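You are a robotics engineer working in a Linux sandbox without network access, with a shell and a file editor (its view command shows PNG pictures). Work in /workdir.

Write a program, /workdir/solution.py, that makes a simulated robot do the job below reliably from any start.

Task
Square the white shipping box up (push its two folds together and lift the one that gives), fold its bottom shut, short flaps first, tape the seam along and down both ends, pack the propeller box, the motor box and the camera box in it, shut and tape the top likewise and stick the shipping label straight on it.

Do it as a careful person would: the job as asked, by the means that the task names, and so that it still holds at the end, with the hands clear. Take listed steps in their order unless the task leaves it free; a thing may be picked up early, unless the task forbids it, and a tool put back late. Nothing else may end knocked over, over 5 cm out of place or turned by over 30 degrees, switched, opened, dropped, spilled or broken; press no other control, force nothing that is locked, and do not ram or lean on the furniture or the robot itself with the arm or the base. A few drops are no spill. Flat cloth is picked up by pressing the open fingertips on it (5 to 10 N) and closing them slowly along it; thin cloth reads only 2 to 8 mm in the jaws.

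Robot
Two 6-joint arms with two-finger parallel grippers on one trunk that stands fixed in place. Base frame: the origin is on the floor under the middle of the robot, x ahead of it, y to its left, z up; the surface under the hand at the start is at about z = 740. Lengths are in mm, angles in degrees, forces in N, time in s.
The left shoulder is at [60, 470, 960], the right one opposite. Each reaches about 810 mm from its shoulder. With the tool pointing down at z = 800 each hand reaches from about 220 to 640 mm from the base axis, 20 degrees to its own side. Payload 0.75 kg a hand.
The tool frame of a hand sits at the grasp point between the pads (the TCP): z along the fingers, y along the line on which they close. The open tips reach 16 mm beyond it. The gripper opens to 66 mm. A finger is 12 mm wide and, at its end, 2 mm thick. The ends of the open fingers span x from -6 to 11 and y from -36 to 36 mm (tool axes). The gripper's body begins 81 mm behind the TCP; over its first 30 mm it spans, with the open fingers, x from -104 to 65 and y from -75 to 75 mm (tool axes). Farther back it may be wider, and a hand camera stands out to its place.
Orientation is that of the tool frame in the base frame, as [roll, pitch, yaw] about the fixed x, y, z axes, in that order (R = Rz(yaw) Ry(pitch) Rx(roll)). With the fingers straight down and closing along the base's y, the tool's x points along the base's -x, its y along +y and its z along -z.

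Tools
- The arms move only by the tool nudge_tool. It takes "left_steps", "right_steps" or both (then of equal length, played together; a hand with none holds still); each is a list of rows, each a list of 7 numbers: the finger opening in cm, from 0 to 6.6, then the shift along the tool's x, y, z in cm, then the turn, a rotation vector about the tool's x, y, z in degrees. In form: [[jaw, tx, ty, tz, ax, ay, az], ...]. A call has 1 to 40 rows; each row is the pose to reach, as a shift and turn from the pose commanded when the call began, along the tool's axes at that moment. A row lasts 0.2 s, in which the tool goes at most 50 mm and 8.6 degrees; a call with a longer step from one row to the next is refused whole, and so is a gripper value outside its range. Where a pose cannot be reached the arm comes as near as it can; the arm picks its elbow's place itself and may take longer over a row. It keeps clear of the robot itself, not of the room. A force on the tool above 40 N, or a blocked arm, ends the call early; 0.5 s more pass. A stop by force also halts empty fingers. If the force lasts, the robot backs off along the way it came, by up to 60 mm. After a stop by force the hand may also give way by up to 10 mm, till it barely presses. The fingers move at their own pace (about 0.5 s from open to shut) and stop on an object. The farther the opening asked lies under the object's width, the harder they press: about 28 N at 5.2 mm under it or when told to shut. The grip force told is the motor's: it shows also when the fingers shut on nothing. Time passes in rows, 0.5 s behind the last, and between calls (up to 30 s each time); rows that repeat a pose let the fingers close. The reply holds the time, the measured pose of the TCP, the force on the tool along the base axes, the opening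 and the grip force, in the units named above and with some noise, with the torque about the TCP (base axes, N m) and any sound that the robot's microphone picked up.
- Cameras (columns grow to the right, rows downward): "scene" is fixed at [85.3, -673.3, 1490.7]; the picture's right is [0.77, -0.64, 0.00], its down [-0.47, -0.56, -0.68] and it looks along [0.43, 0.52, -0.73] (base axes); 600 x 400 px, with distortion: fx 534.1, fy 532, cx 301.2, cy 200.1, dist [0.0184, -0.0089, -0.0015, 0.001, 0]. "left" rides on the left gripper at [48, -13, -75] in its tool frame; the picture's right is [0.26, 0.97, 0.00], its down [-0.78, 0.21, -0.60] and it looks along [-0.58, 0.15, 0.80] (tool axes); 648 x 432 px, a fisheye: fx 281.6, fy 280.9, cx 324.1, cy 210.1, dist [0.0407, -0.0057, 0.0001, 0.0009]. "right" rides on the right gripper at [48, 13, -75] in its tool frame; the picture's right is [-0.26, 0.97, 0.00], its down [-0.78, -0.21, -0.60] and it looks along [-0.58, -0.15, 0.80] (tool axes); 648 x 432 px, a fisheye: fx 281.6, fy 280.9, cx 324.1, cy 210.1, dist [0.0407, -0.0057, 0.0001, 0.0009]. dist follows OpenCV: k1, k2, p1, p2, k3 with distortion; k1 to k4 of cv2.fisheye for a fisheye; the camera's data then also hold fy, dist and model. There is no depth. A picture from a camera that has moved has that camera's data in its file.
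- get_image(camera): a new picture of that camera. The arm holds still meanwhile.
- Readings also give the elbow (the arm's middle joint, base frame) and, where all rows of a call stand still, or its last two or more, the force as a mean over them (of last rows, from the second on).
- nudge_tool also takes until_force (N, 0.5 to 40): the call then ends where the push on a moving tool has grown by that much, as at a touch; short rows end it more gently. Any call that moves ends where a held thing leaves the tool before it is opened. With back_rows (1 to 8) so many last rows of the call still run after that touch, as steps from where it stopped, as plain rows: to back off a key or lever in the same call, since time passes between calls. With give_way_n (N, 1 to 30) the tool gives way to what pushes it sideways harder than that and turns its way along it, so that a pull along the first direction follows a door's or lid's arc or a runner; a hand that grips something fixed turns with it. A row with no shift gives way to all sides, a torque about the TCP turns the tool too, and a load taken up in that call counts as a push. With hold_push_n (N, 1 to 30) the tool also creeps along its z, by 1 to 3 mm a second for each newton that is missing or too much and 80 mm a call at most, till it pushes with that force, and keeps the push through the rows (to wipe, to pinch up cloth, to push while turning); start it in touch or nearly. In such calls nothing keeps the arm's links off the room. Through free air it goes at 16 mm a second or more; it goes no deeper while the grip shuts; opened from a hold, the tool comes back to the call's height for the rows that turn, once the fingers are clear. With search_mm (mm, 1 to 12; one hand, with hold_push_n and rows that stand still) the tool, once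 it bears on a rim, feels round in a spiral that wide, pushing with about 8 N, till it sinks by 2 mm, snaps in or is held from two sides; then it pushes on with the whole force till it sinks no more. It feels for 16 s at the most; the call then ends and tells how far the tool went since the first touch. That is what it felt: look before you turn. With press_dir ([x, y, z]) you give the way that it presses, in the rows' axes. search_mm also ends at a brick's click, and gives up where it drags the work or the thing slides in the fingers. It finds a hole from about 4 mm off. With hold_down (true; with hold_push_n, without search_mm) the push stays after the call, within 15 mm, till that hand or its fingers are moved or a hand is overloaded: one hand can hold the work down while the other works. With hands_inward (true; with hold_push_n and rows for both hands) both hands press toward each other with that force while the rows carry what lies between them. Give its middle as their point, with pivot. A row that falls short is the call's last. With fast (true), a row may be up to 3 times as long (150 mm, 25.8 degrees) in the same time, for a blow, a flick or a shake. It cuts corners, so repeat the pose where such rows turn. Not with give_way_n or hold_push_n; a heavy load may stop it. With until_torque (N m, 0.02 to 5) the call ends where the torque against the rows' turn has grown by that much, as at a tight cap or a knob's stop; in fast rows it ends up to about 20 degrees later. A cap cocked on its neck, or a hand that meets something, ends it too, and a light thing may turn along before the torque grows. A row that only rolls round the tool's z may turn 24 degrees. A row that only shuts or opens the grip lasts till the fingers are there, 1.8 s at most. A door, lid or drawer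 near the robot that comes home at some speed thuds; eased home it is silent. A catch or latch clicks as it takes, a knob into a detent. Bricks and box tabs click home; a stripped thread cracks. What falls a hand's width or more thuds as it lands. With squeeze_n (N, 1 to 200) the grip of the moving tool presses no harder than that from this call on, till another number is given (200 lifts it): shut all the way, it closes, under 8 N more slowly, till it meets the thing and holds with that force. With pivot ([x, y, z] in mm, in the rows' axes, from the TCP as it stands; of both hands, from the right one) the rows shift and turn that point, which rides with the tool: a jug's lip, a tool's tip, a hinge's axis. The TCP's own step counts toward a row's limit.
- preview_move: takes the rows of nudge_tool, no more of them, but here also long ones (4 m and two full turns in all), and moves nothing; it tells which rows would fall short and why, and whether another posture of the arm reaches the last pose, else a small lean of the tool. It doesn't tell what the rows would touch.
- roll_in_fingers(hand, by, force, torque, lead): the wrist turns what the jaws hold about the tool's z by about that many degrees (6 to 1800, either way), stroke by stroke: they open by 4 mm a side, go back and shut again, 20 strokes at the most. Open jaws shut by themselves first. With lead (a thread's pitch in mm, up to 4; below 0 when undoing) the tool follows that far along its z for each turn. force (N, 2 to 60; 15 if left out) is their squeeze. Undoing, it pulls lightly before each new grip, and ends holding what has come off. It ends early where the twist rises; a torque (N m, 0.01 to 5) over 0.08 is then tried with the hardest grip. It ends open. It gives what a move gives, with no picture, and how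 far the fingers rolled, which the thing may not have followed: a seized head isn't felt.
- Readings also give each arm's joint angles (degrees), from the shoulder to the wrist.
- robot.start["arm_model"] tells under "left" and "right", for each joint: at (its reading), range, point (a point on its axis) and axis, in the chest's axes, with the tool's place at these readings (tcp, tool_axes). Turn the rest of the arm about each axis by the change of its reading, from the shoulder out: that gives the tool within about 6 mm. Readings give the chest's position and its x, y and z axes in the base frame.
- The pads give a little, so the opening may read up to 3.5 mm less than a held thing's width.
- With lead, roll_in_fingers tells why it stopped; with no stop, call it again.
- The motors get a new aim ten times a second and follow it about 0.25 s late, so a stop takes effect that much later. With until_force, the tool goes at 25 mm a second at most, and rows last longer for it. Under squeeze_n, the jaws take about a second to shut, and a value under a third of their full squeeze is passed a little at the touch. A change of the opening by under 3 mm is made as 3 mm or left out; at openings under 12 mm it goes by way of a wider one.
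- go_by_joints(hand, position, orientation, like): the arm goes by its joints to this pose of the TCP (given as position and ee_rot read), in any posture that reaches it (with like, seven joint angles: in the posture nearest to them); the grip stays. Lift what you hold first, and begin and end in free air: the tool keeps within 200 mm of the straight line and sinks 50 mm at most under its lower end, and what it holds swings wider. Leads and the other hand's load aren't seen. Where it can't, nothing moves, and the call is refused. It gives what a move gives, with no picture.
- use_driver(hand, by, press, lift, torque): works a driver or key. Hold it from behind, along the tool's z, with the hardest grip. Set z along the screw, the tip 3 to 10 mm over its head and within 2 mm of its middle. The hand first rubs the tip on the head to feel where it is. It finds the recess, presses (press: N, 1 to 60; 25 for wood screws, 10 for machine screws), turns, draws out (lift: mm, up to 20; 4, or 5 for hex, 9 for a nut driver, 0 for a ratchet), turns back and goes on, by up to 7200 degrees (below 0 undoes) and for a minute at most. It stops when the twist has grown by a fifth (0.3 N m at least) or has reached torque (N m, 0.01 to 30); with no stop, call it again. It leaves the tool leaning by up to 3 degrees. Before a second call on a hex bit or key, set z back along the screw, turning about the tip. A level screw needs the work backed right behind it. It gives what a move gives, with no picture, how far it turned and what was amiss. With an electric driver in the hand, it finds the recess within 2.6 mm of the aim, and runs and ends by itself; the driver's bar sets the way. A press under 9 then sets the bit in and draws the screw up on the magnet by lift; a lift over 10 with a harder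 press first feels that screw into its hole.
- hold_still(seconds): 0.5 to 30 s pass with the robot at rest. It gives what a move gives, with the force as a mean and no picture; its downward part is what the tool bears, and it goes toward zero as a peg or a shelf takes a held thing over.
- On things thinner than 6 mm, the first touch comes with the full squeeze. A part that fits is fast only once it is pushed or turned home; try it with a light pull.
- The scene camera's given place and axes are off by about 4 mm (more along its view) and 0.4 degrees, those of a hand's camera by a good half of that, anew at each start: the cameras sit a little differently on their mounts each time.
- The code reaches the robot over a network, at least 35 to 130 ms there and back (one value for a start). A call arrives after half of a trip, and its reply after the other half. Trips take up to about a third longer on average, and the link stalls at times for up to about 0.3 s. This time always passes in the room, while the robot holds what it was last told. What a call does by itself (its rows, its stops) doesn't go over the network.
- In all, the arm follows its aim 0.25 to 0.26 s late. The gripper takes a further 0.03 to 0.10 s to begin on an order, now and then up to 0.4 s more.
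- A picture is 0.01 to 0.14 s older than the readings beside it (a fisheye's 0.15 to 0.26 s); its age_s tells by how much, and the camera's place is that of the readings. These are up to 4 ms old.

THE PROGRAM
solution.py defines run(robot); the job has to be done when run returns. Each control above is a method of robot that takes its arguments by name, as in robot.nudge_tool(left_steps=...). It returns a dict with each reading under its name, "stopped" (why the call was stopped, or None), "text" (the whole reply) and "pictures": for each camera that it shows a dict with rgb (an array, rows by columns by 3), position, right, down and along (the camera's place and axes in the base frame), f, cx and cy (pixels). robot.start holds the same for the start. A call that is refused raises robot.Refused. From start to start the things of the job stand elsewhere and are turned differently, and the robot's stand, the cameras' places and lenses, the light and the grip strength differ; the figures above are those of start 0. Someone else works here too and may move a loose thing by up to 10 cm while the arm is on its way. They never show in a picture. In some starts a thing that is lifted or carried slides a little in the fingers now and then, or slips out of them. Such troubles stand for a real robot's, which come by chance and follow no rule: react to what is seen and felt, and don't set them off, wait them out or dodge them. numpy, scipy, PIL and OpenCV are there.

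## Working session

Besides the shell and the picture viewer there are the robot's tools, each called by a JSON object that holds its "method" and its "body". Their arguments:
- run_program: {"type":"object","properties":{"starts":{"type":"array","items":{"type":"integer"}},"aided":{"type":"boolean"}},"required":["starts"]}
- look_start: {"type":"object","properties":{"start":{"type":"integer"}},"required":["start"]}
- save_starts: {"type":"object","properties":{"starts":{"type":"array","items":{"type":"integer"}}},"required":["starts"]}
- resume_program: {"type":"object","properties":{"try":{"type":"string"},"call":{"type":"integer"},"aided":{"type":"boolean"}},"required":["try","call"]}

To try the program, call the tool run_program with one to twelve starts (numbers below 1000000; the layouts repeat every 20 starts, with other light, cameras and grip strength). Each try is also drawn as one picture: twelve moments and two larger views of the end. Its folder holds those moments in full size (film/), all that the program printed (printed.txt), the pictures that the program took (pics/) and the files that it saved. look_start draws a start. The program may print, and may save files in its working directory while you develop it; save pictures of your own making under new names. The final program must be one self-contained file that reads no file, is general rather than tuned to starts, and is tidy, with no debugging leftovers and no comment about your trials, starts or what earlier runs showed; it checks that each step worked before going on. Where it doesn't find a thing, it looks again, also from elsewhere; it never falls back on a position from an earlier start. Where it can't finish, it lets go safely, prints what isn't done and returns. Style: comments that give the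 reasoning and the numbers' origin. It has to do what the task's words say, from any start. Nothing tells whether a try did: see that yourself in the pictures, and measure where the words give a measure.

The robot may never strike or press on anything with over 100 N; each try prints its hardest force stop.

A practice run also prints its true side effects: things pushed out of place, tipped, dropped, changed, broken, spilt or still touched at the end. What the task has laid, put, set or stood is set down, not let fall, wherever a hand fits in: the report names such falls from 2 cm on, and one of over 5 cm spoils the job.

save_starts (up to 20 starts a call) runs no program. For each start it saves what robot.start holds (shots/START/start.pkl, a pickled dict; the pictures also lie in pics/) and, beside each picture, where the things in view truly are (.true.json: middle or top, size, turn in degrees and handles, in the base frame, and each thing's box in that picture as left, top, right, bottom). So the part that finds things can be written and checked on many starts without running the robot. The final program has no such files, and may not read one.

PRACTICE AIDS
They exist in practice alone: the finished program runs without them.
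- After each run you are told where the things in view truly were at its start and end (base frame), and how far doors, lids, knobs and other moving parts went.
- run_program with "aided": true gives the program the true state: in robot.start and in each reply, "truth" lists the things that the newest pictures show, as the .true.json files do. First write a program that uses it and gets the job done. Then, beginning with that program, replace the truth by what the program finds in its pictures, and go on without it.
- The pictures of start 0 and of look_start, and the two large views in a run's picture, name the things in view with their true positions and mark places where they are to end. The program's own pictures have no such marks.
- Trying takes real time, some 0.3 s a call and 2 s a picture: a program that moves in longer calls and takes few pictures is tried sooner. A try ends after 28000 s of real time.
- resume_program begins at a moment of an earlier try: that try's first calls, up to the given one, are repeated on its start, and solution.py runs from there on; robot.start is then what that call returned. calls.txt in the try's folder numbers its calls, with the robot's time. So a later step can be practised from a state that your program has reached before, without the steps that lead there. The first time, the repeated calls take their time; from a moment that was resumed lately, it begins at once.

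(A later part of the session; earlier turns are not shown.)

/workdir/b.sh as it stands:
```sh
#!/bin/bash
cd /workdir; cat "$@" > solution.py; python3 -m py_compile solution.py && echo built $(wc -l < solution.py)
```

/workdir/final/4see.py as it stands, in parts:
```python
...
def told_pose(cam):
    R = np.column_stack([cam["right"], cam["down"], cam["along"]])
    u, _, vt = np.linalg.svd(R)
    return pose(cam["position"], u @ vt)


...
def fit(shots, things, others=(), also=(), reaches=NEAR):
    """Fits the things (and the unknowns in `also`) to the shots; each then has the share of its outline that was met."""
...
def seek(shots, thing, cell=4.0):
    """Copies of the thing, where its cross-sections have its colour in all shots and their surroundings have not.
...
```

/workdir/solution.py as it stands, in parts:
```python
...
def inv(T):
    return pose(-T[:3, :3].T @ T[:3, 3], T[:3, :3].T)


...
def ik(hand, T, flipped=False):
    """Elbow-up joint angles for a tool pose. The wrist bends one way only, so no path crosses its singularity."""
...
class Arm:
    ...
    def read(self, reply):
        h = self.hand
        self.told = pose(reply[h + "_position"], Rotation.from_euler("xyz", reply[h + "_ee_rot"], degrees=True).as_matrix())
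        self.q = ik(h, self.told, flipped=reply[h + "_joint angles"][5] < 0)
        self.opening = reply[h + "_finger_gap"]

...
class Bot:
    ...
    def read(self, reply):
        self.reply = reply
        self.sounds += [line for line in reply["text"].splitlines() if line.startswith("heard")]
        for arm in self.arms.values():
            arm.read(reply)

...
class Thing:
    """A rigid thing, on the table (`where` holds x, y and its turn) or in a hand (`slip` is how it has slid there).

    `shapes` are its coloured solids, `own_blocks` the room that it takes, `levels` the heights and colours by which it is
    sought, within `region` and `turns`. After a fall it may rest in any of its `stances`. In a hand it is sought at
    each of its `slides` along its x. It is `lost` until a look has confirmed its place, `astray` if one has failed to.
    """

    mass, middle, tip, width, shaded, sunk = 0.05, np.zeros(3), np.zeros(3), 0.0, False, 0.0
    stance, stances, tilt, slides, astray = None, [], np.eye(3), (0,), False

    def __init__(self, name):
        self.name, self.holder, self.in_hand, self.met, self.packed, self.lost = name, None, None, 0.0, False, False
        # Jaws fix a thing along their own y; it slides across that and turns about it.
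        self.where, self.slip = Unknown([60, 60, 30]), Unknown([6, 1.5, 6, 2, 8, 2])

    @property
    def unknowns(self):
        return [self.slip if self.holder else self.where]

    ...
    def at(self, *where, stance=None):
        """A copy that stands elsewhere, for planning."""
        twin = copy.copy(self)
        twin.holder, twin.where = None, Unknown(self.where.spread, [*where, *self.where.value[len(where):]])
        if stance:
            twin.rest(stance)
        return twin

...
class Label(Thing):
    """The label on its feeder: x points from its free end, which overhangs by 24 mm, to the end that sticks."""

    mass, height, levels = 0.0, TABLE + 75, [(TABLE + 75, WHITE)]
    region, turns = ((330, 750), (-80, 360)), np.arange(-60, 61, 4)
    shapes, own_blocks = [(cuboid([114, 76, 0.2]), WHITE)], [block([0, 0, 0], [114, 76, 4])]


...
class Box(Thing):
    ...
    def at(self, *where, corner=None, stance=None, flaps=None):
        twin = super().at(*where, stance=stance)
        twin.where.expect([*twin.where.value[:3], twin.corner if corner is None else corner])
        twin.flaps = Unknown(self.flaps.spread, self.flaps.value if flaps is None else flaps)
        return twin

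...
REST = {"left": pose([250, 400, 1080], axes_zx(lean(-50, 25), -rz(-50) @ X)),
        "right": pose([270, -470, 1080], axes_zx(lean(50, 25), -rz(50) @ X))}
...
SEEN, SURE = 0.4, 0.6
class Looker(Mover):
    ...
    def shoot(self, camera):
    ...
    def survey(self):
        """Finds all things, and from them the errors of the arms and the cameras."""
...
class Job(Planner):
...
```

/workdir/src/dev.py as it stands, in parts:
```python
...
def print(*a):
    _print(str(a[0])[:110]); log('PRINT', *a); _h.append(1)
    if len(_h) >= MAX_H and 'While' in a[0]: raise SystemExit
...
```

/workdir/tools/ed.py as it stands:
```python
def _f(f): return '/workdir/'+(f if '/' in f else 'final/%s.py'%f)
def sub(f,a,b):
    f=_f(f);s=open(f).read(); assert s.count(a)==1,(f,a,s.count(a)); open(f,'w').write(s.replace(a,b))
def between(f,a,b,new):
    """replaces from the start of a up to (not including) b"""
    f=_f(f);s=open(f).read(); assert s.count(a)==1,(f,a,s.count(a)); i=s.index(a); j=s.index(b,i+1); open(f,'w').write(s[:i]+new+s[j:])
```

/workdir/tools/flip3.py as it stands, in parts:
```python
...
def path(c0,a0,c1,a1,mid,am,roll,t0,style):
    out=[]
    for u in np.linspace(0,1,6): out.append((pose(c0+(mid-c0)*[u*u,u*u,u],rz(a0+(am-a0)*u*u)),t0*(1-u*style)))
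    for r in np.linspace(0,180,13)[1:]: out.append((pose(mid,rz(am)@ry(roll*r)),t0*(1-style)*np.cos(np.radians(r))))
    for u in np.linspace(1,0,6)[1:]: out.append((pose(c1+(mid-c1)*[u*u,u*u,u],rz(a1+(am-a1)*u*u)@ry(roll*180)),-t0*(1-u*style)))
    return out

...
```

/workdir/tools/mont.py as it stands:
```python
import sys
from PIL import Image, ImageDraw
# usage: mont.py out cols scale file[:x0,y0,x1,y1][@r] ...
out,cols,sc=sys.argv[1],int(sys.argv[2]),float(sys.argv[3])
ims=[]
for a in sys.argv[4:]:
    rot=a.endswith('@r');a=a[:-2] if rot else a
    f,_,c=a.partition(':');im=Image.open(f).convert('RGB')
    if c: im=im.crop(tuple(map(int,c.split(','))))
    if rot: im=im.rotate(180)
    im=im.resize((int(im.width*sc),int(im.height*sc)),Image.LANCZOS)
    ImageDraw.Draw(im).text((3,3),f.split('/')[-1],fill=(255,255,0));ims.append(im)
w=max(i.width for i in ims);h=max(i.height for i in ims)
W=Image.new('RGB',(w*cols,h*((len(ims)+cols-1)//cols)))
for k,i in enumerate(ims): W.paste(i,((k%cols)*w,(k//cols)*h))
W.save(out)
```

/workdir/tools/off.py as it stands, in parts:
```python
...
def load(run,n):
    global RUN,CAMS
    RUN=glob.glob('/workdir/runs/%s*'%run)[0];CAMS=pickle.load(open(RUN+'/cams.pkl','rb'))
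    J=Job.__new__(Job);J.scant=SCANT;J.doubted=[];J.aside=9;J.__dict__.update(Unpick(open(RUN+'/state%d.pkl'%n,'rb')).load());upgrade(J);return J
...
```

View /workdir/v/q.png

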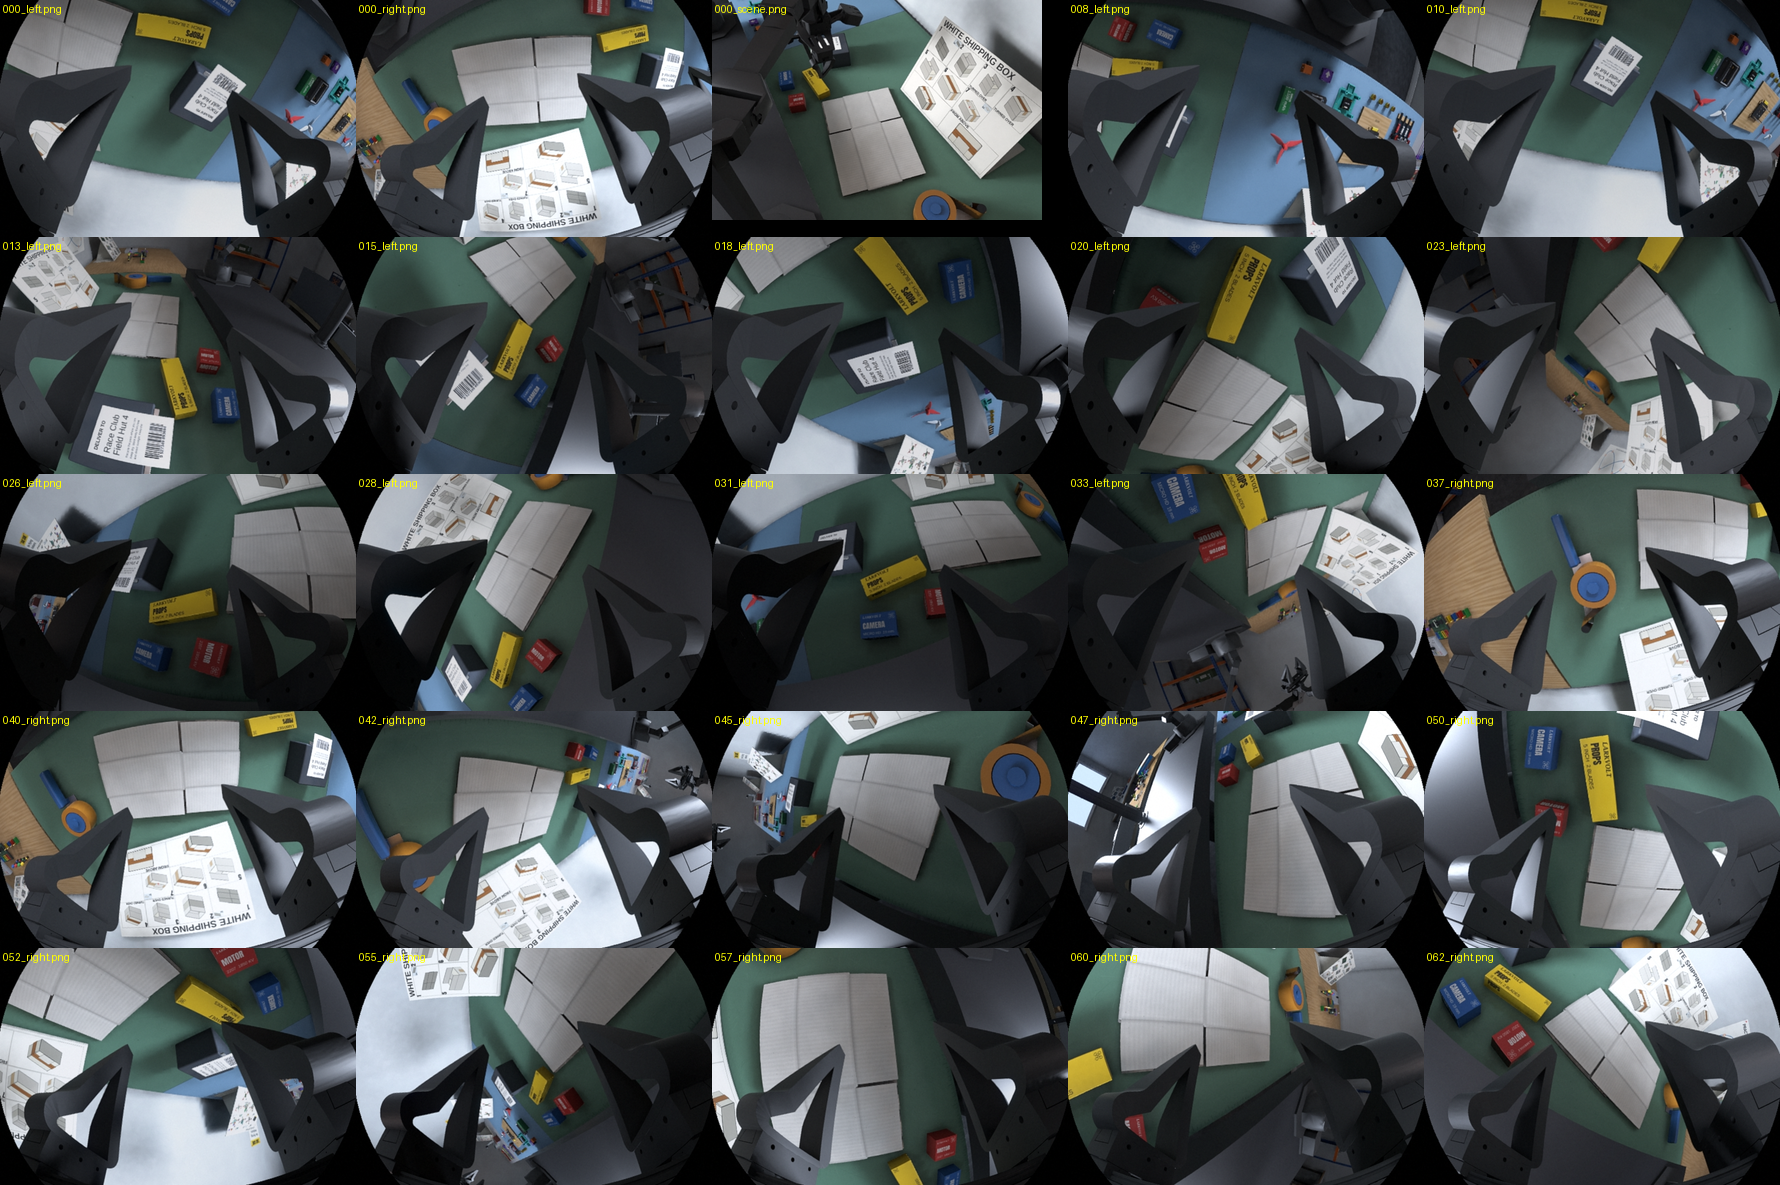

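```bash
cd /workdir; cat tools/off.py | head -40; cat > /tmp/s.py <<'EOF'
import sys,glob,json,pickle,os,time,numpy as np
from PIL import Image
src=open(os.environ.get('SRC','/workdir/solution.py')).read(); exec(src)
def survey_of(run):
    D='/workdir/runs/%s/pics/'%run
    def pic(f):
        p=json.load(open(f[:-4]+'.json')); p['rgb']=np.array(Image.open(f).convert('RGB')); p.setdefault('model','pinhole'); return f[:-4].split('_')[-1],p
    st=pickle.load(open(sorted(glob.glob('/workdir/shots/*/start.pkl'))[0],'rb'))
    class R:
        start=st
        def get_image(s,camera): return {'pictures':{camera:s.p}}
    J=Job(R()); fs=[f for f in sorted(glob.glob(D+'*.png')) if not os.path.basename(f).startswith('000')]
    def tour():
        out=[]
        while True:
            c,p=pic(fs.pop(0)); J.robot.p=p
            if c!='scene': J.arms[c].q=ik(c,told_pose(p)@inv(J.mounts[c])); J.arms[c].opening=66
            out.append(J.shoot(c))
            if c!='scene': J.arms[c].q=ik(c,REST[c])
            if c=='scene': J.allshots=getattr(J,'allshots',[])+out; return out
    J.tour=tour
    try: J.survey()
    except GiveUp as e: print('giveup',e)
    return J
if __name__=='__main__':
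    J=survey_of(sys.argv[1]); print([(t.name,t.where.value.round(),round(t.met,2)) for t in (*J.wares,J.box,J.gun,J.label)],SEEN,SURE)
    if len(sys.argv)>2:
        S=J.allshots
        for t in seek(S,J.label):
            w=t.where.value.copy(); fit(S,[t]); print(w,t.where.value,t.met)
        t=J.label.at(432,171,-15); fit(S,[t]); print('true',t.where.value,t.met)
        ims=[cv2.applyColorMap((s.kind*30).astype(np.uint8),cv2.COLORMAP_JET)[:400,:600] for s in S[:12]]
        cv2.imwrite('/workdir/v/q.png',cv2.resize(np.vstack([np.hstack(ims[i:i+4]) for i in (0,4,8)]),None,fx=.7,fy=.7))
EOF
time timeout 100 python3 /tmp/s.py 191_start252 v; sed -n 1,66p final/4see.py; grep -n "def seek" -A38 final/4see.py
```

```text
"""offline view of a run: J=load(run,state); shot(n); draw(shots,things)"""
import sys,pickle,glob,json,os
from PIL import Image,ImageDraw
for f in sorted(glob.glob('/workdir/final/[1-9]*.py')): exec(compile(open(f).read(),f,'exec'))
np.set_printoptions(suppress=True,linewidth=200,precision=1)
class Unpick(pickle.Unpickler):
    def persistent_load(s,k): return None if k=='robot' else globals()[k]
def load(run,n):
    global RUN,CAMS
    RUN=glob.glob('/workdir/runs/%s*'%run)[0];CAMS=pickle.load(open(RUN+'/cams.pkl','rb'))
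    J=Job.__new__(Job);J.scant=SCANT;J.doubted=[];J.aside=9;J.__dict__.update(Unpick(open(RUN+'/state%d.pkl'%n,'rb')).load());upgrade(J);return J
def shot(n):
    cam,T,*B=CAMS[n];P=sorted((p for p in glob.glob(RUN+'/pics/*.png') if '/000_' not in p),key=lambda p:int(p.split('/')[-1].split('_')[0]));f=P[sorted(CAMS).index(n)-len(CAMS)][:-4];assert f.endswith(cam),(f,cam);pic=json.load(open(f+'.json'));pic['rgb']=np.array(Image.open(f+'.png').convert('RGB'))
    pic.setdefault('model','pinhole')
    s=Shot(pic,lambda:T,[],B[0] if B else np.array([[0,0,-9000,1.]]));s.n=n;return s
PAL=np.array([(0,110,0),(255,255,255),(255,255,0),(255,0,0),(0,0,255),(255,140,0),(90,90,90),(0,0,0),(140,80,20)],np.uint8)
def draw(shots,things,others=(),kinds=True,cols=None,reach=3,out='/workdir/v/m.png',crop=None):
    rows=[]
    for s in shots:
        im=s.rgb.copy();pts=[]
        for t,(solid,P,N,off) in edge_matches(s,things,others,reach).items():
            for p,o in zip(s.pixels(P),off):
                if np.isfinite(p).all(): cv2.circle(im,(int(round(p[0])),int(round(p[1]))),1,(0,255,255) if abs(o)<1.5 else (255,0,255),-1);pts.append(p)
        ims=[im]+([PAL[s.kind]] if kinds else [])
        if crop and pts:
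            c=np.clip(np.mean(pts,axis=0),crop/2,np.array(im.shape[1::-1])-crop/2).astype(int);ims=[i[c[1]-crop//2:c[1]+crop//2,c[0]-crop//2:c[0]+crop//2] for i in ims]
        else: ims=[np.pad(i,((0,432-i.shape[0]),(0,648-i.shape[1]),(0,0))) for i in ims]
        ims[0]=cv2.putText(np.ascontiguousarray(ims[0]),str(s.n),(3,14),0,0.5,(255,255,0));rows.append(np.hstack(ims))
    cols=cols or 1;rows+=[rows[0]*0]*(-len(rows)%cols)
    Image.fromarray(np.vstack([np.hstack(rows[k:k+cols]) for k in range(0,len(rows),cols)])).save(out)
exec(open('/workdir/tools/why.py').read())
def upgrade(job):
    for t in [job.gun, job.gun_home]:
        if len(t.where.value) == 3:
            t.where = Unknown([60, 60, 30, .01, .01, .01], [*t.where.value, 0, 0, 0]); [t.__dict__.pop(k, 0) for k in ('tilt', 'height', 'levels')]; t.rest(t.stance or 'plate')
    for t in [*job.things, *job.wares, job.label, job.gun_home]: t.__dict__.setdefault('lost', False)
    for w in job.wares:
        if w.stance is None: w.__dict__.update({k: v for k, v in Ware(w.name, tuple(int(x) for x in w.size), w.shapes[0][1], w.slot).__dict__.items() if k in ('colour', 'stances', 'stance')})
giveup cannot find the label
[('propeller box', array([338.,  58., -86.]), np.float64(0.91)), ('motor box', array([245.,  -5., -16.]), np.float64(0.84)), ('camera box', array([245., 121.,  77.]), np.float64(0.88)), ('shipping box', array([ 424., -160.,  -12.,    2.]), np.float64(0.83)), ('tape gun', array([ 408., -559.,    3.,   29.,   -0.,    0.]), np.float64(0.83)), ('label', array([431., 173., -15.]), np.float64(0.38))] 0.4 0.6
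[430. 172. -20.] [430.93914337 172.87111489 -15.09876435] 0.40439932318104904
true [430.942914   172.85458725 -15.11366411] 0.3993231810490694


# ---------------------------------------------------------------------------------------------------------------
# Seeing. Things are convex solids of known size and colour. Their outlines are matched to the edges in the
# pictures, and one least-squares fit places the things and the cameras (and so corrects the arms' readings).

MAT, WHITE, YELLOW, RED, BLUE, ORANGE, OTHER, UNSEEN, BROWN = range(9)
TAPE = ORANGE, YELLOW, BROWN    # in the shade it is paler, and in the mat's green light less red
# Shade and glare take a thing's colour. What each then looks like, and against which colours it still stands out:
FADING = {WHITE: (OTHER, MAT), BLUE: ((WHITE, OTHER), (MAT, *TAPE)), ORANGE: (BROWN, (MAT, WHITE, BLUE))}


def project(cam, pose_cam, pts):
    """Pixels of base-frame points; NaN for those that the lens does not show."""
    p = apply(inv(pose_cam), np.atleast_2d(pts))
    k = cam["dist"]
    if cam["model"] == "fisheye":
        r = np.maximum(np.hypot(p[:, 0], p[:, 1]), 1e-9)
        t = np.arctan2(r, p[:, 2])
        t2 = t * t
        s = t * (1 + t2 * (k[0] + t2 * (k[1] + t2 * (k[2] + t2 * k[3])))) / r
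        x, y = p[:, 0] * s, p[:, 1] * s
    else:
        z = np.maximum(p[:, 2], 1.0)
        a, b = np.clip(p[:, 0] / z, -1.5, 1.5), np.clip(p[:, 1] / z, -1.5, 1.5)
        r2 = a * a + b * b
        s = 1 + r2 * (k[0] + r2 * (k[1] + r2 * k[4]))
        x = a * s + 2 * k[2] * a * b + k[3] * (r2 + 2 * a * a)
        y = b * s + k[2] * (r2 + 2 * b * b) + 2 * k[3] * a * b
    return np.column_stack([cam["f"] * x + cam["cx"], cam["fy"] * y + cam["cy"]])


def rays(cam, pose_cam, px):
    px = np.asarray(px, float).reshape(-1, 1, 2)
    K = np.array([[cam["f"], 0, cam["cx"]], [0, cam["fy"], cam["cy"]], [0, 0, 1]])
    undistort = cv2.fisheye.undistortPoints if cam["model"] == "fisheye" else cv2.undistortPoints
    n = undistort(px, K, np.asarray(cam["dist"], float)).reshape(-1, 2)
    d = np.column_stack([n, np.ones(len(n))])
    return d / np.linalg.norm(d, axis=1, keepdims=True) @ pose_cam[:3, :3].T


def told_pose(cam):
    R = np.column_stack([cam["right"], cam["down"], cam["along"]])
    u, _, vt = np.linalg.svd(R)
    return pose(cam["position"], u @ vt)


def colours(rgb):
    """Colour class of each pixel. Logarithms of channel ratios do not change with brightness."""
    level = np.log(cv2.GaussianBlur(rgb, (0, 0), 0.8).astype(np.float32) + 4)
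    green = level[..., 1]
    r, b = level[..., 0] - green, level[..., 2] - green
    mat = (r + b < -0.25) & (r + b > -0.7) & (np.abs(r - b + 0.13) < 0.33)
    lit = green > 3.5
    shade = np.median(green[mat & lit]) if (mat & lit).sum() > 3000 else 4.7
    kinds = {MAT: mat & lit,
             WHITE: (np.abs(r + b) < 0.2) & (np.abs(r - b) < 0.33) & (green > shade - 0.1),
             YELLOW: (b < -0.5) & (r < -0.27 * b) & (r > -0.2),
             ORANGE: (b < -0.47) & (r > -0.27 * b) & (r < -0.9 * b),
             RED: (r > 0.35) & (b > -0.4 * r) & (b < 0.3),
             BLUE: (b - r > 0.6) & (b > 0.22),
             BROWN: (r - b > 0.42) & (r > 0) & lit}
    return np.select(list(kinds.values()), list(kinds), OTHER).astype(np.uint8)


class Shot:
239:def seek(shots, thing, cell=4.0):
240-    """Copies of the thing, where its cross-sections have its colour in all shots and their surroundings have not.
241-
242-    End for end a thing may look much the same, so each third of a full turn has its own copy.
243-    """
244-    turns, solids = thing.turns, thing.at(0, 0, 0).solids()
245-    rim = int(max(np.linalg.norm(corners[:, :2], axis=1).max() for corners, _ in solids) / cell) + 7
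246-    xs, ys = (np.arange(low - rim * cell, high + rim * cell, cell) for low, high in thing.region)
247-    scores = np.zeros((len(turns), len(xs), len(ys)), np.float32)
248-    for z, colour in thing.levels:
249-        grid = np.stack([*np.meshgrid(xs, ys, indexing="ij"), np.full(scores.shape[1:], z)], axis=2).reshape(-1, 3)
250-        votes, voters = np.full(scores.shape[1:], 0.1, np.float32), np.full(scores.shape[1:], 0.3, np.float32)
251-        for shot in shots:
252-            kind = shot.kind_at(shot.pixels(grid).reshape(len(xs), len(ys), 2))
253-            votes += (kind == colour) + (kind == (BROWN if colour == ORANGE else OTHER)) * max(thing.shaded, 0.6 * (colour in (BLUE, ORANGE)))
254-            voters += kind != UNSEEN
255-        # Closing fills in the lettering.
256-        cover, section = cv2.morphologyEx(votes / voters, cv2.MORPH_CLOSE, np.ones((7, 7), np.uint8)), []
257-        for corners in (corners for corners, c in solids if c == colour):
258-            height = corners[:, 2] - z
259-            section += [p for p, h in zip(corners, height) if abs(h) < 7]
260-            section += [a + (b - a) * ha / (ha - hb) for a, ha in zip(corners, height) for b, hb in zip(corners, height) if ha < 0 < hb]
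261-        for k, turn in enumerate(turns):
262-            ring = cv2.convexHull(np.round(16 * ((np.array(section) @ rz(turn).T)[:, 1::-1] / cell + rim)).astype(np.int32))
263-            body = cv2.fillConvexPoly(np.zeros((2 * rim + 1,) * 2, np.uint8), ring, 1, shift=4)
264-            around = cv2.dilate(body, np.ones((9, 9), np.uint8)) - body
265-            inner = body - cv2.erode(body, np.ones((13, 13), np.uint8))
266-            scores[k] += cv2.filter2D(cover ** 2, -1, inner / inner.sum() - around / around.sum())
267-    count = max(1, round(np.ptp(turns) / 120))
268-    for sector, score in zip(np.array_split(turns, count), np.array_split(scores[:, rim:-rim, rim:-rim], count)):
269-        k, i, j = np.unravel_index(score.argmax(), score.shape)
270-        yield thing.at(xs[i + rim], ys[j + rim], sector[k])
271-
272-
273-def blobs(shot, thing):
274-    """Sight lines (camera axes) to patches on the mat that have the thing's colour and about its size."""
275-    (corners, colour), T = thing.shapes[0], shot.frames()[0]
276-    patch = cv2.morphologyEx((shot.kind == colour).astype(np.uint8), cv2.MORPH_CLOSE, np.ones((5, 5), np.uint8))
277-    found = []
real	0m22.927s
user	0m35.367s
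sys	0m0.285s
```

View /workdir/v/q.png

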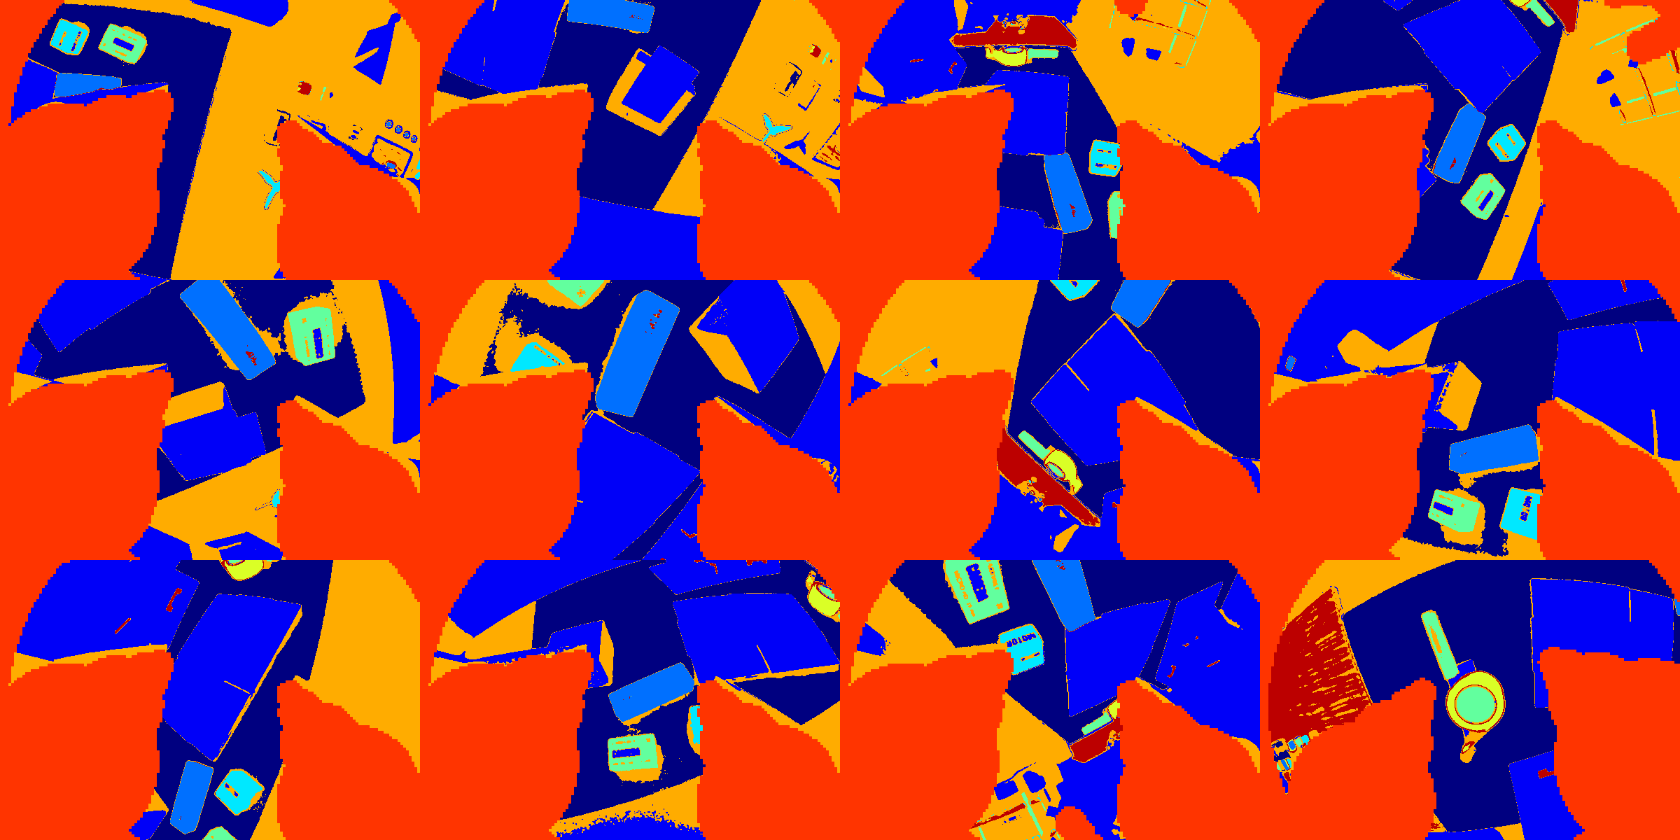

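```bash
cd /workdir; grep -n "SEEN\b" final/*.py | grep -v UNSEEN | cut -c1-190; grep -n "self.label\|label\b" final/[6-9]*.py | cut -c1-190; grep -n "def check" -A22 final/7look.py; cat tools/verify.py
```

```text
final/7look.py:21:SEEN, SURE = 0.4, 0.6
final/7look.py:81:            missing = [thing.name for thing in things if thing.met < SEEN]
final/7look.py:130:        for effort, enough in enumerate((SURE, SURE, 0.3) if thing.stances else (SURE, SEEN, SEEN)):
final/7look.py:140:                    found += [(twin, 10 * (guess is guesses[0]))] * int(shows and twin.met > min(enough, SEEN))
final/7look.py:173:            suspect = min(guess.met, newest.met) < SEEN or far > 15
final/6acts.py:521:    """The fingertips are 14 mm in from the free end. They point `skew` off the label's length and `bend` down against it."""
final/6acts.py:526:def peel(bot, label, skew):
final/6acts.py:527:    """Pinches the label's free end and peels it off upward. It then hangs 15 degrees below the fingers' line."""
final/6acts.py:528:    def at_label(back, *shift):
final/6acts.py:529:        return label.frame() @ shifted(label_grasp(skew, 18), shift) @ pose(-back * Z)
final/6acts.py:533:    bot.arrive(label, left=at_label(35, 0, 0, 0))
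final/6acts.py:535:        bot.move(left=at_label(back, 0, 0, 0), step=5)
final/6acts.py:538:    bot.move(left=[at_label(0, x, 0, z) for x, z in ((0, 12), (3, 30), (10, 55), (20, 85), (20, 130))], step=4)
final/6acts.py:539:    bot.hold("left", label, label_grasp(skew, -15))
final/6acts.py:545:def stick(bot, box, label, skew, swing):
final/6acts.py:546:    """Sets the label's far end on the lid and lowers the rest about it; the right hand holds it down and rubs it on."""
final/6acts.py:550:        """The label's line slopes by `angle` down to its far end, the fingers' line by `dip`."""
final/6acts.py:561:    grasp = bot.hold("left", label, label_grasp(skew, -15))
final/7look.py:35:        self.box, self.gun, self.label = Box(), Gun(), Label("label")
final/7look.py:36:        self.feeder, self.leaflet = Feeder("label feeder"), Leaflet("leaflet")
final/7look.py:69:        things = [*self.wares, self.box, self.gun, self.label]
final/7look.py:87:        self.feeder.where.expect(self.label.where.value)
final/7look.py:186:        if thing is self.label:
final/7look.py:192:                raise Hindered("the label is still on its feeder")
final/9job.py:15:        self.pinch, self.fold_tried, self.taped, self.labelled = 22, False, set(), False
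final/9job.py:218:    def stick_label(self):
final/9job.py:219:        box, label, space = self.box, self.label, self.cleared()
final/9job.py:220:        if not label.holder:
final/9job.py:221:            free = [box, label, self.feeder, *self.wares]
final/9job.py:222:            self.skew = next((skew for skew in (-30, -15, 0, -45) if self.best(FAIR, self.space(free), peel, label, skew)), -30)
final/9job.py:223:            self.make_room(lambda b: [(self.space(free, [b]), peel, label, self.skew), (space, stick, b, label, self.skew)], box.where.value[:3], shove)
final/9job.py:224:            self.handling = label
final/9job.py:225:            self.do(peel, label, self.skew, touching=[self.feeder])
final/9job.py:226:        shots = self.change_box([], stick, label, self.skew)
final/9job.py:227:        # The label hides the tape on its side of the seam.
final/9job.py:228:        self.labelled = share(shots, apply(box.rim(), [(x, y, CARD) for x in (4, 10) for y in range(-40, 41, 10)]), TAPE) < 0.2
final/9job.py:229:        if self.labelled:
final/9job.py:230:            self.things.remove(label)
final/9job.py:253:                ("stick the label on", self.labelled, self.stick_label),
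final/9job.py:269:        if self.handling.holder and self.handling is not self.label:
161:    def check(self, thing, cameras, earlier=()):
162-        """Checks that a thing is still there, and gives the pictures. A small thing's place is measured anew from them."""
163-        shots, guess = [*earlier, *map(self.shoot, cameras)], thing.at()
164-        fit(shots, [guess], self.others(thing))
165-        far, turned = gap(guess.frame(), thing.frame())
166-        if thing is self.box:
167-            # Either sign alone misleads: the hands hide much of the outline, and card in the shade looks as green as the mat.
168-            suspect = (guess.met < 0.25 or far > 8 or turned > 4) and share(shots, thing.inner_points(), MAT) > 0.04
169-        else:
170-            # It may have been moved between two pictures, so the newest has to show it by itself.
171-            newest = guess.at()
172-            fit(shots[-1:], [newest], self.others(thing), reaches=(3,))
173-            suspect = min(guess.met, newest.met) < SEEN or far > 15
174-            thing.become(thing.at() if suspect else guess)
175-        # An alarm is followed by a better look. If that found the thing in its place, the alarm is not raised again.
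176-        if suspect and all((np.array(gap(T, thing.frame())) > [7, 3]).any() for T in self.doubted):
177-            self.doubted.append(thing.frame())
178-            raise Moved(f"the {thing.name} seems to have been moved")
179-        return shots
180-
181-    def hold(self, hand, thing, grasp):
182-        """Checks that the hand holds the thing, and gives the grasp as the hand's camera shows it."""
183-        on_table = not thing.holder
import sys, glob, json, os, re
import numpy as np, cv2
from PIL import Image, ImageDraw
run, starts, out = sys.argv[1], sys.argv[2].split(','), sys.argv[3]
rows=[]
for s in starts:
    d=f'runs/{run}_start{s}/pics'
    fs=sorted(glob.glob(d+'/*.png'), key=lambda f:int(os.path.basename(f).split('_')[0]))
    names=[os.path.basename(f)[:-4].split('_')[1] for f in fs]
    trip=[i for i in range(len(fs)-8) if names[i:i+9]==['scene','left','right']*3]
    def hsv(f): return cv2.cvtColor(cv2.imread(f),cv2.COLOR_BGR2HSV)
    # keep the last of each run of triples
    keep=[i for i in trip if i+3 not in trip]
    pick=[]
    def crop(f,r=110):
        im=Image.open(f).convert('RGB'); c=(324,175); im=im.crop((c[0]-r,c[1]-r,c[0]+r,c[1]+r))
        ImageDraw.Draw(im).text((2,2),s+' '+os.path.basename(f)[:-4],fill=(255,255,0)); return im
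    b,t=keep[-2:] if len(keep)>1 else (keep[0],keep[0])
    best=None
    for i in range(b+9,t):
        if names[i]!='left': continue
        h=hsv(fs[i])[60:300,180:470].astype(int); ok=(h[...,1]>110)&(h[...,2]>35)
        n=min((ok&((h[...,0]<6)|(h[...,0]>172))).sum(),(ok&(abs(h[...,0]-26)<6)).sum(),(ok&(abs(h[...,0]-110)<8)).sum())
        if n>150: best=i
    def packed():
        c=[i for i in range(b+9,t) if names[i:i+4]==['left','scene','left','right']]
        sc=[]
        for i in c:
            h=hsv(fs[i]).astype(int)[40:330,150:500]; ok=(h[...,1]>110)&(h[...,2]>30)
            sc.append(min((ok&((h[...,0]<6)|(h[...,0]>172))).sum(),(ok&(abs(h[...,0]-26)<6)).sum(),(ok&(abs(h[...,0]-110)<8)).sum()))
        return c[int(np.argmax(sc))]
    rows.append([crop(fs[b+7]),crop(fs[b+8]),crop(fs[packed()],140).resize((220,220)),crop(fs[t+7]),crop(fs[t+8]),crop(fs[-2]),crop(fs[-1])])
    print(s,len(keep),[os.path.basename(fs[k]) for k in keep])
W=Image.new('RGB',(220*7,220*len(rows)))
for y,r in enumerate(rows):
    for x,i in enumerate(r): W.paste(i,(220*x,220*y))
W.save(out)
```

View /workdir/v/n.png

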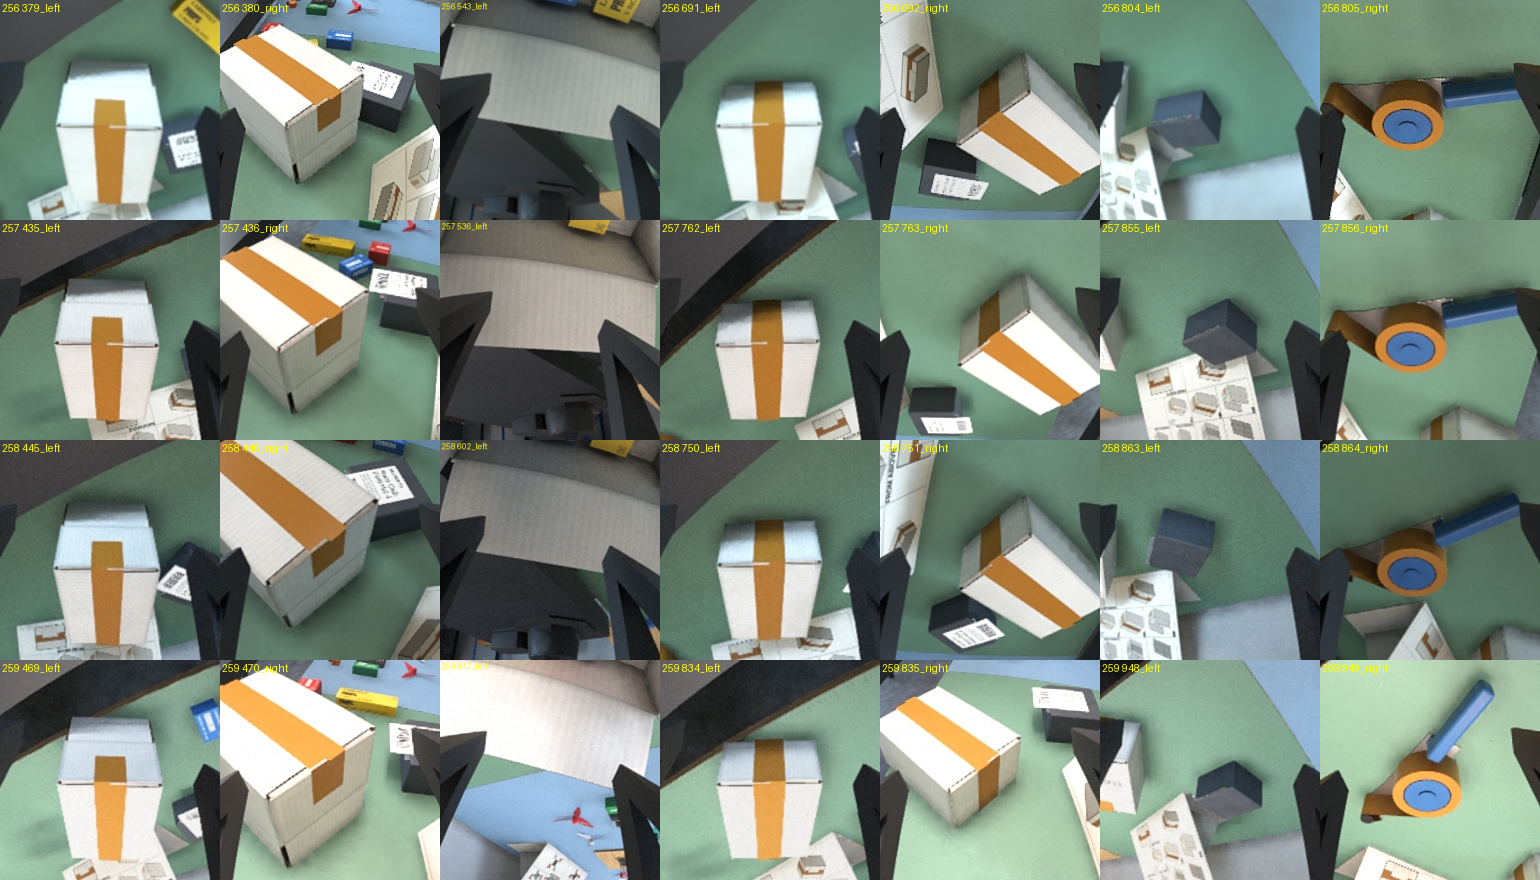

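```bash
cd /workdir; sed -n 18,22p final/7look.py; sed -n 181,196p final/7look.py; for s in 250 251 253 254 255; do python3 tools/verify.py 191 $s v/w$s.png 2>&1 | tail -1 & done; wait
```

```text
UNSEEN_THINGS = [block([500, 0, 780], [700, 1600, 100]), block([547, -150, 871], [10, 1260, 282], ry(20)), block([800, -150, 870], [410, 1260, 280])]
# A thing counts as seen if the pictures have edges along this share of its outline; chance gives less than half of it.
# With the second share, no better fit is sought.
SEEN, SURE = 0.4, 0.6

    def hold(self, hand, thing, grasp):
        """Checks that the hand holds the thing, and gives the grasp as the hand's camera shows it."""
        on_table = not thing.holder
        self.bear(hand, thing, grasp)
        arm, shot = self.arms[hand], self.shoot(hand)
        if thing is self.label:
            # Its glue keeps it from sliding. It shows only its edge to this camera, but the feeder has to be bare.
            left_behind = thing.at()
            fit([shot], [left_behind])
            if left_behind.met > 0.6:
                thing.set_free()
                raise Hindered("the label is still on its feeder")
            return grasp
        fits = []
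        for slid, droop in itertools.product(thing.slides, (0, -12, 12, -24, 24)):
            thing.slip.expect([*ry(droop) @ thing.in_hand[:3, 0] * slid, 0, droop, 0])
ValueError: attempt to get argmax of an empty sequence
251 2 ['358_scene.png', '706_scene.png']
250 2 ['383_scene.png', '702_scene.png']
254 2 ['359_scene.png', '655_scene.png']
255 2 ['365_scene.png', '887_scene.png']
```

```bash
cd /workdir; cp -r final final_bak28; cat > /tmp/fix.py <<'EOF'
exec(open('/workdir/tools/ed.py').read())
sub('7look','''# A thing counts as seen if the pictures have edges along this share of its outline; chance gives less than half of it.
# With the second share, no better fit is sought.
SEEN, SURE = 0.4, 0.6
''','''SURE = 0.6    # with edges along this share of a thing's outline, no better fit is sought
''')
sub('7look','if thing.met < SEEN]','if thing.met < thing.seen]')
sub('7look','(SURE, SEEN, SEEN)','(SURE, thing.seen, thing.seen)')
sub('7look','min(enough, SEEN)','min(enough, thing.seen)')
sub('7look','newest.met) < SEEN','newest.met) < thing.seen')
sub('5things','''astray = None, [], np.eye(3), (0,), False
''','''astray = None, [], np.eye(3), (0,), False
    seen = 0.4    # it counts as seen with edges along this share of its outline; chance gives less than half of that
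''')
sub('5things','''    region, turns = ((330, 750), (-80, 360)), np.arange(-60, 61, 4)
''','''    region, turns = ((330, 750), (-80, 360)), np.arange(-60, 61, 4)
    seen = 0.26    # the feeder's grey top may pass for white, which leaves the overhang's edges: a third of the outline
''')
EOF
python3 /tmp/fix.py; ./b.sh final/*.py; grep -n "\bSEEN\b" solution.py; diff solution_191.py solution.py | grep -c '^[<>]'; timeout 60 python3 /tmp/s.py 191_start252; cp solution.py solution_192.py; python3 tools/mont.py v/m.png 1 1 v/w250.png v/w251.png v/w254.png v/w255.png
```

```text
built 2649
14
Traceback (most recent call last):
  File "/tmp/s.py", line 26, in <module>
    J=survey_of(sys.argv[1]); print([(t.name,t.where.value.round(),round(t.met,2)) for t in (*J.wares,J.box,J.gun,J.label)],SEEN,SURE)
                                                                                                                            ^^^^
NameError: name 'SEEN' is not defined. Did you mean: 'UNSEEN'?
```

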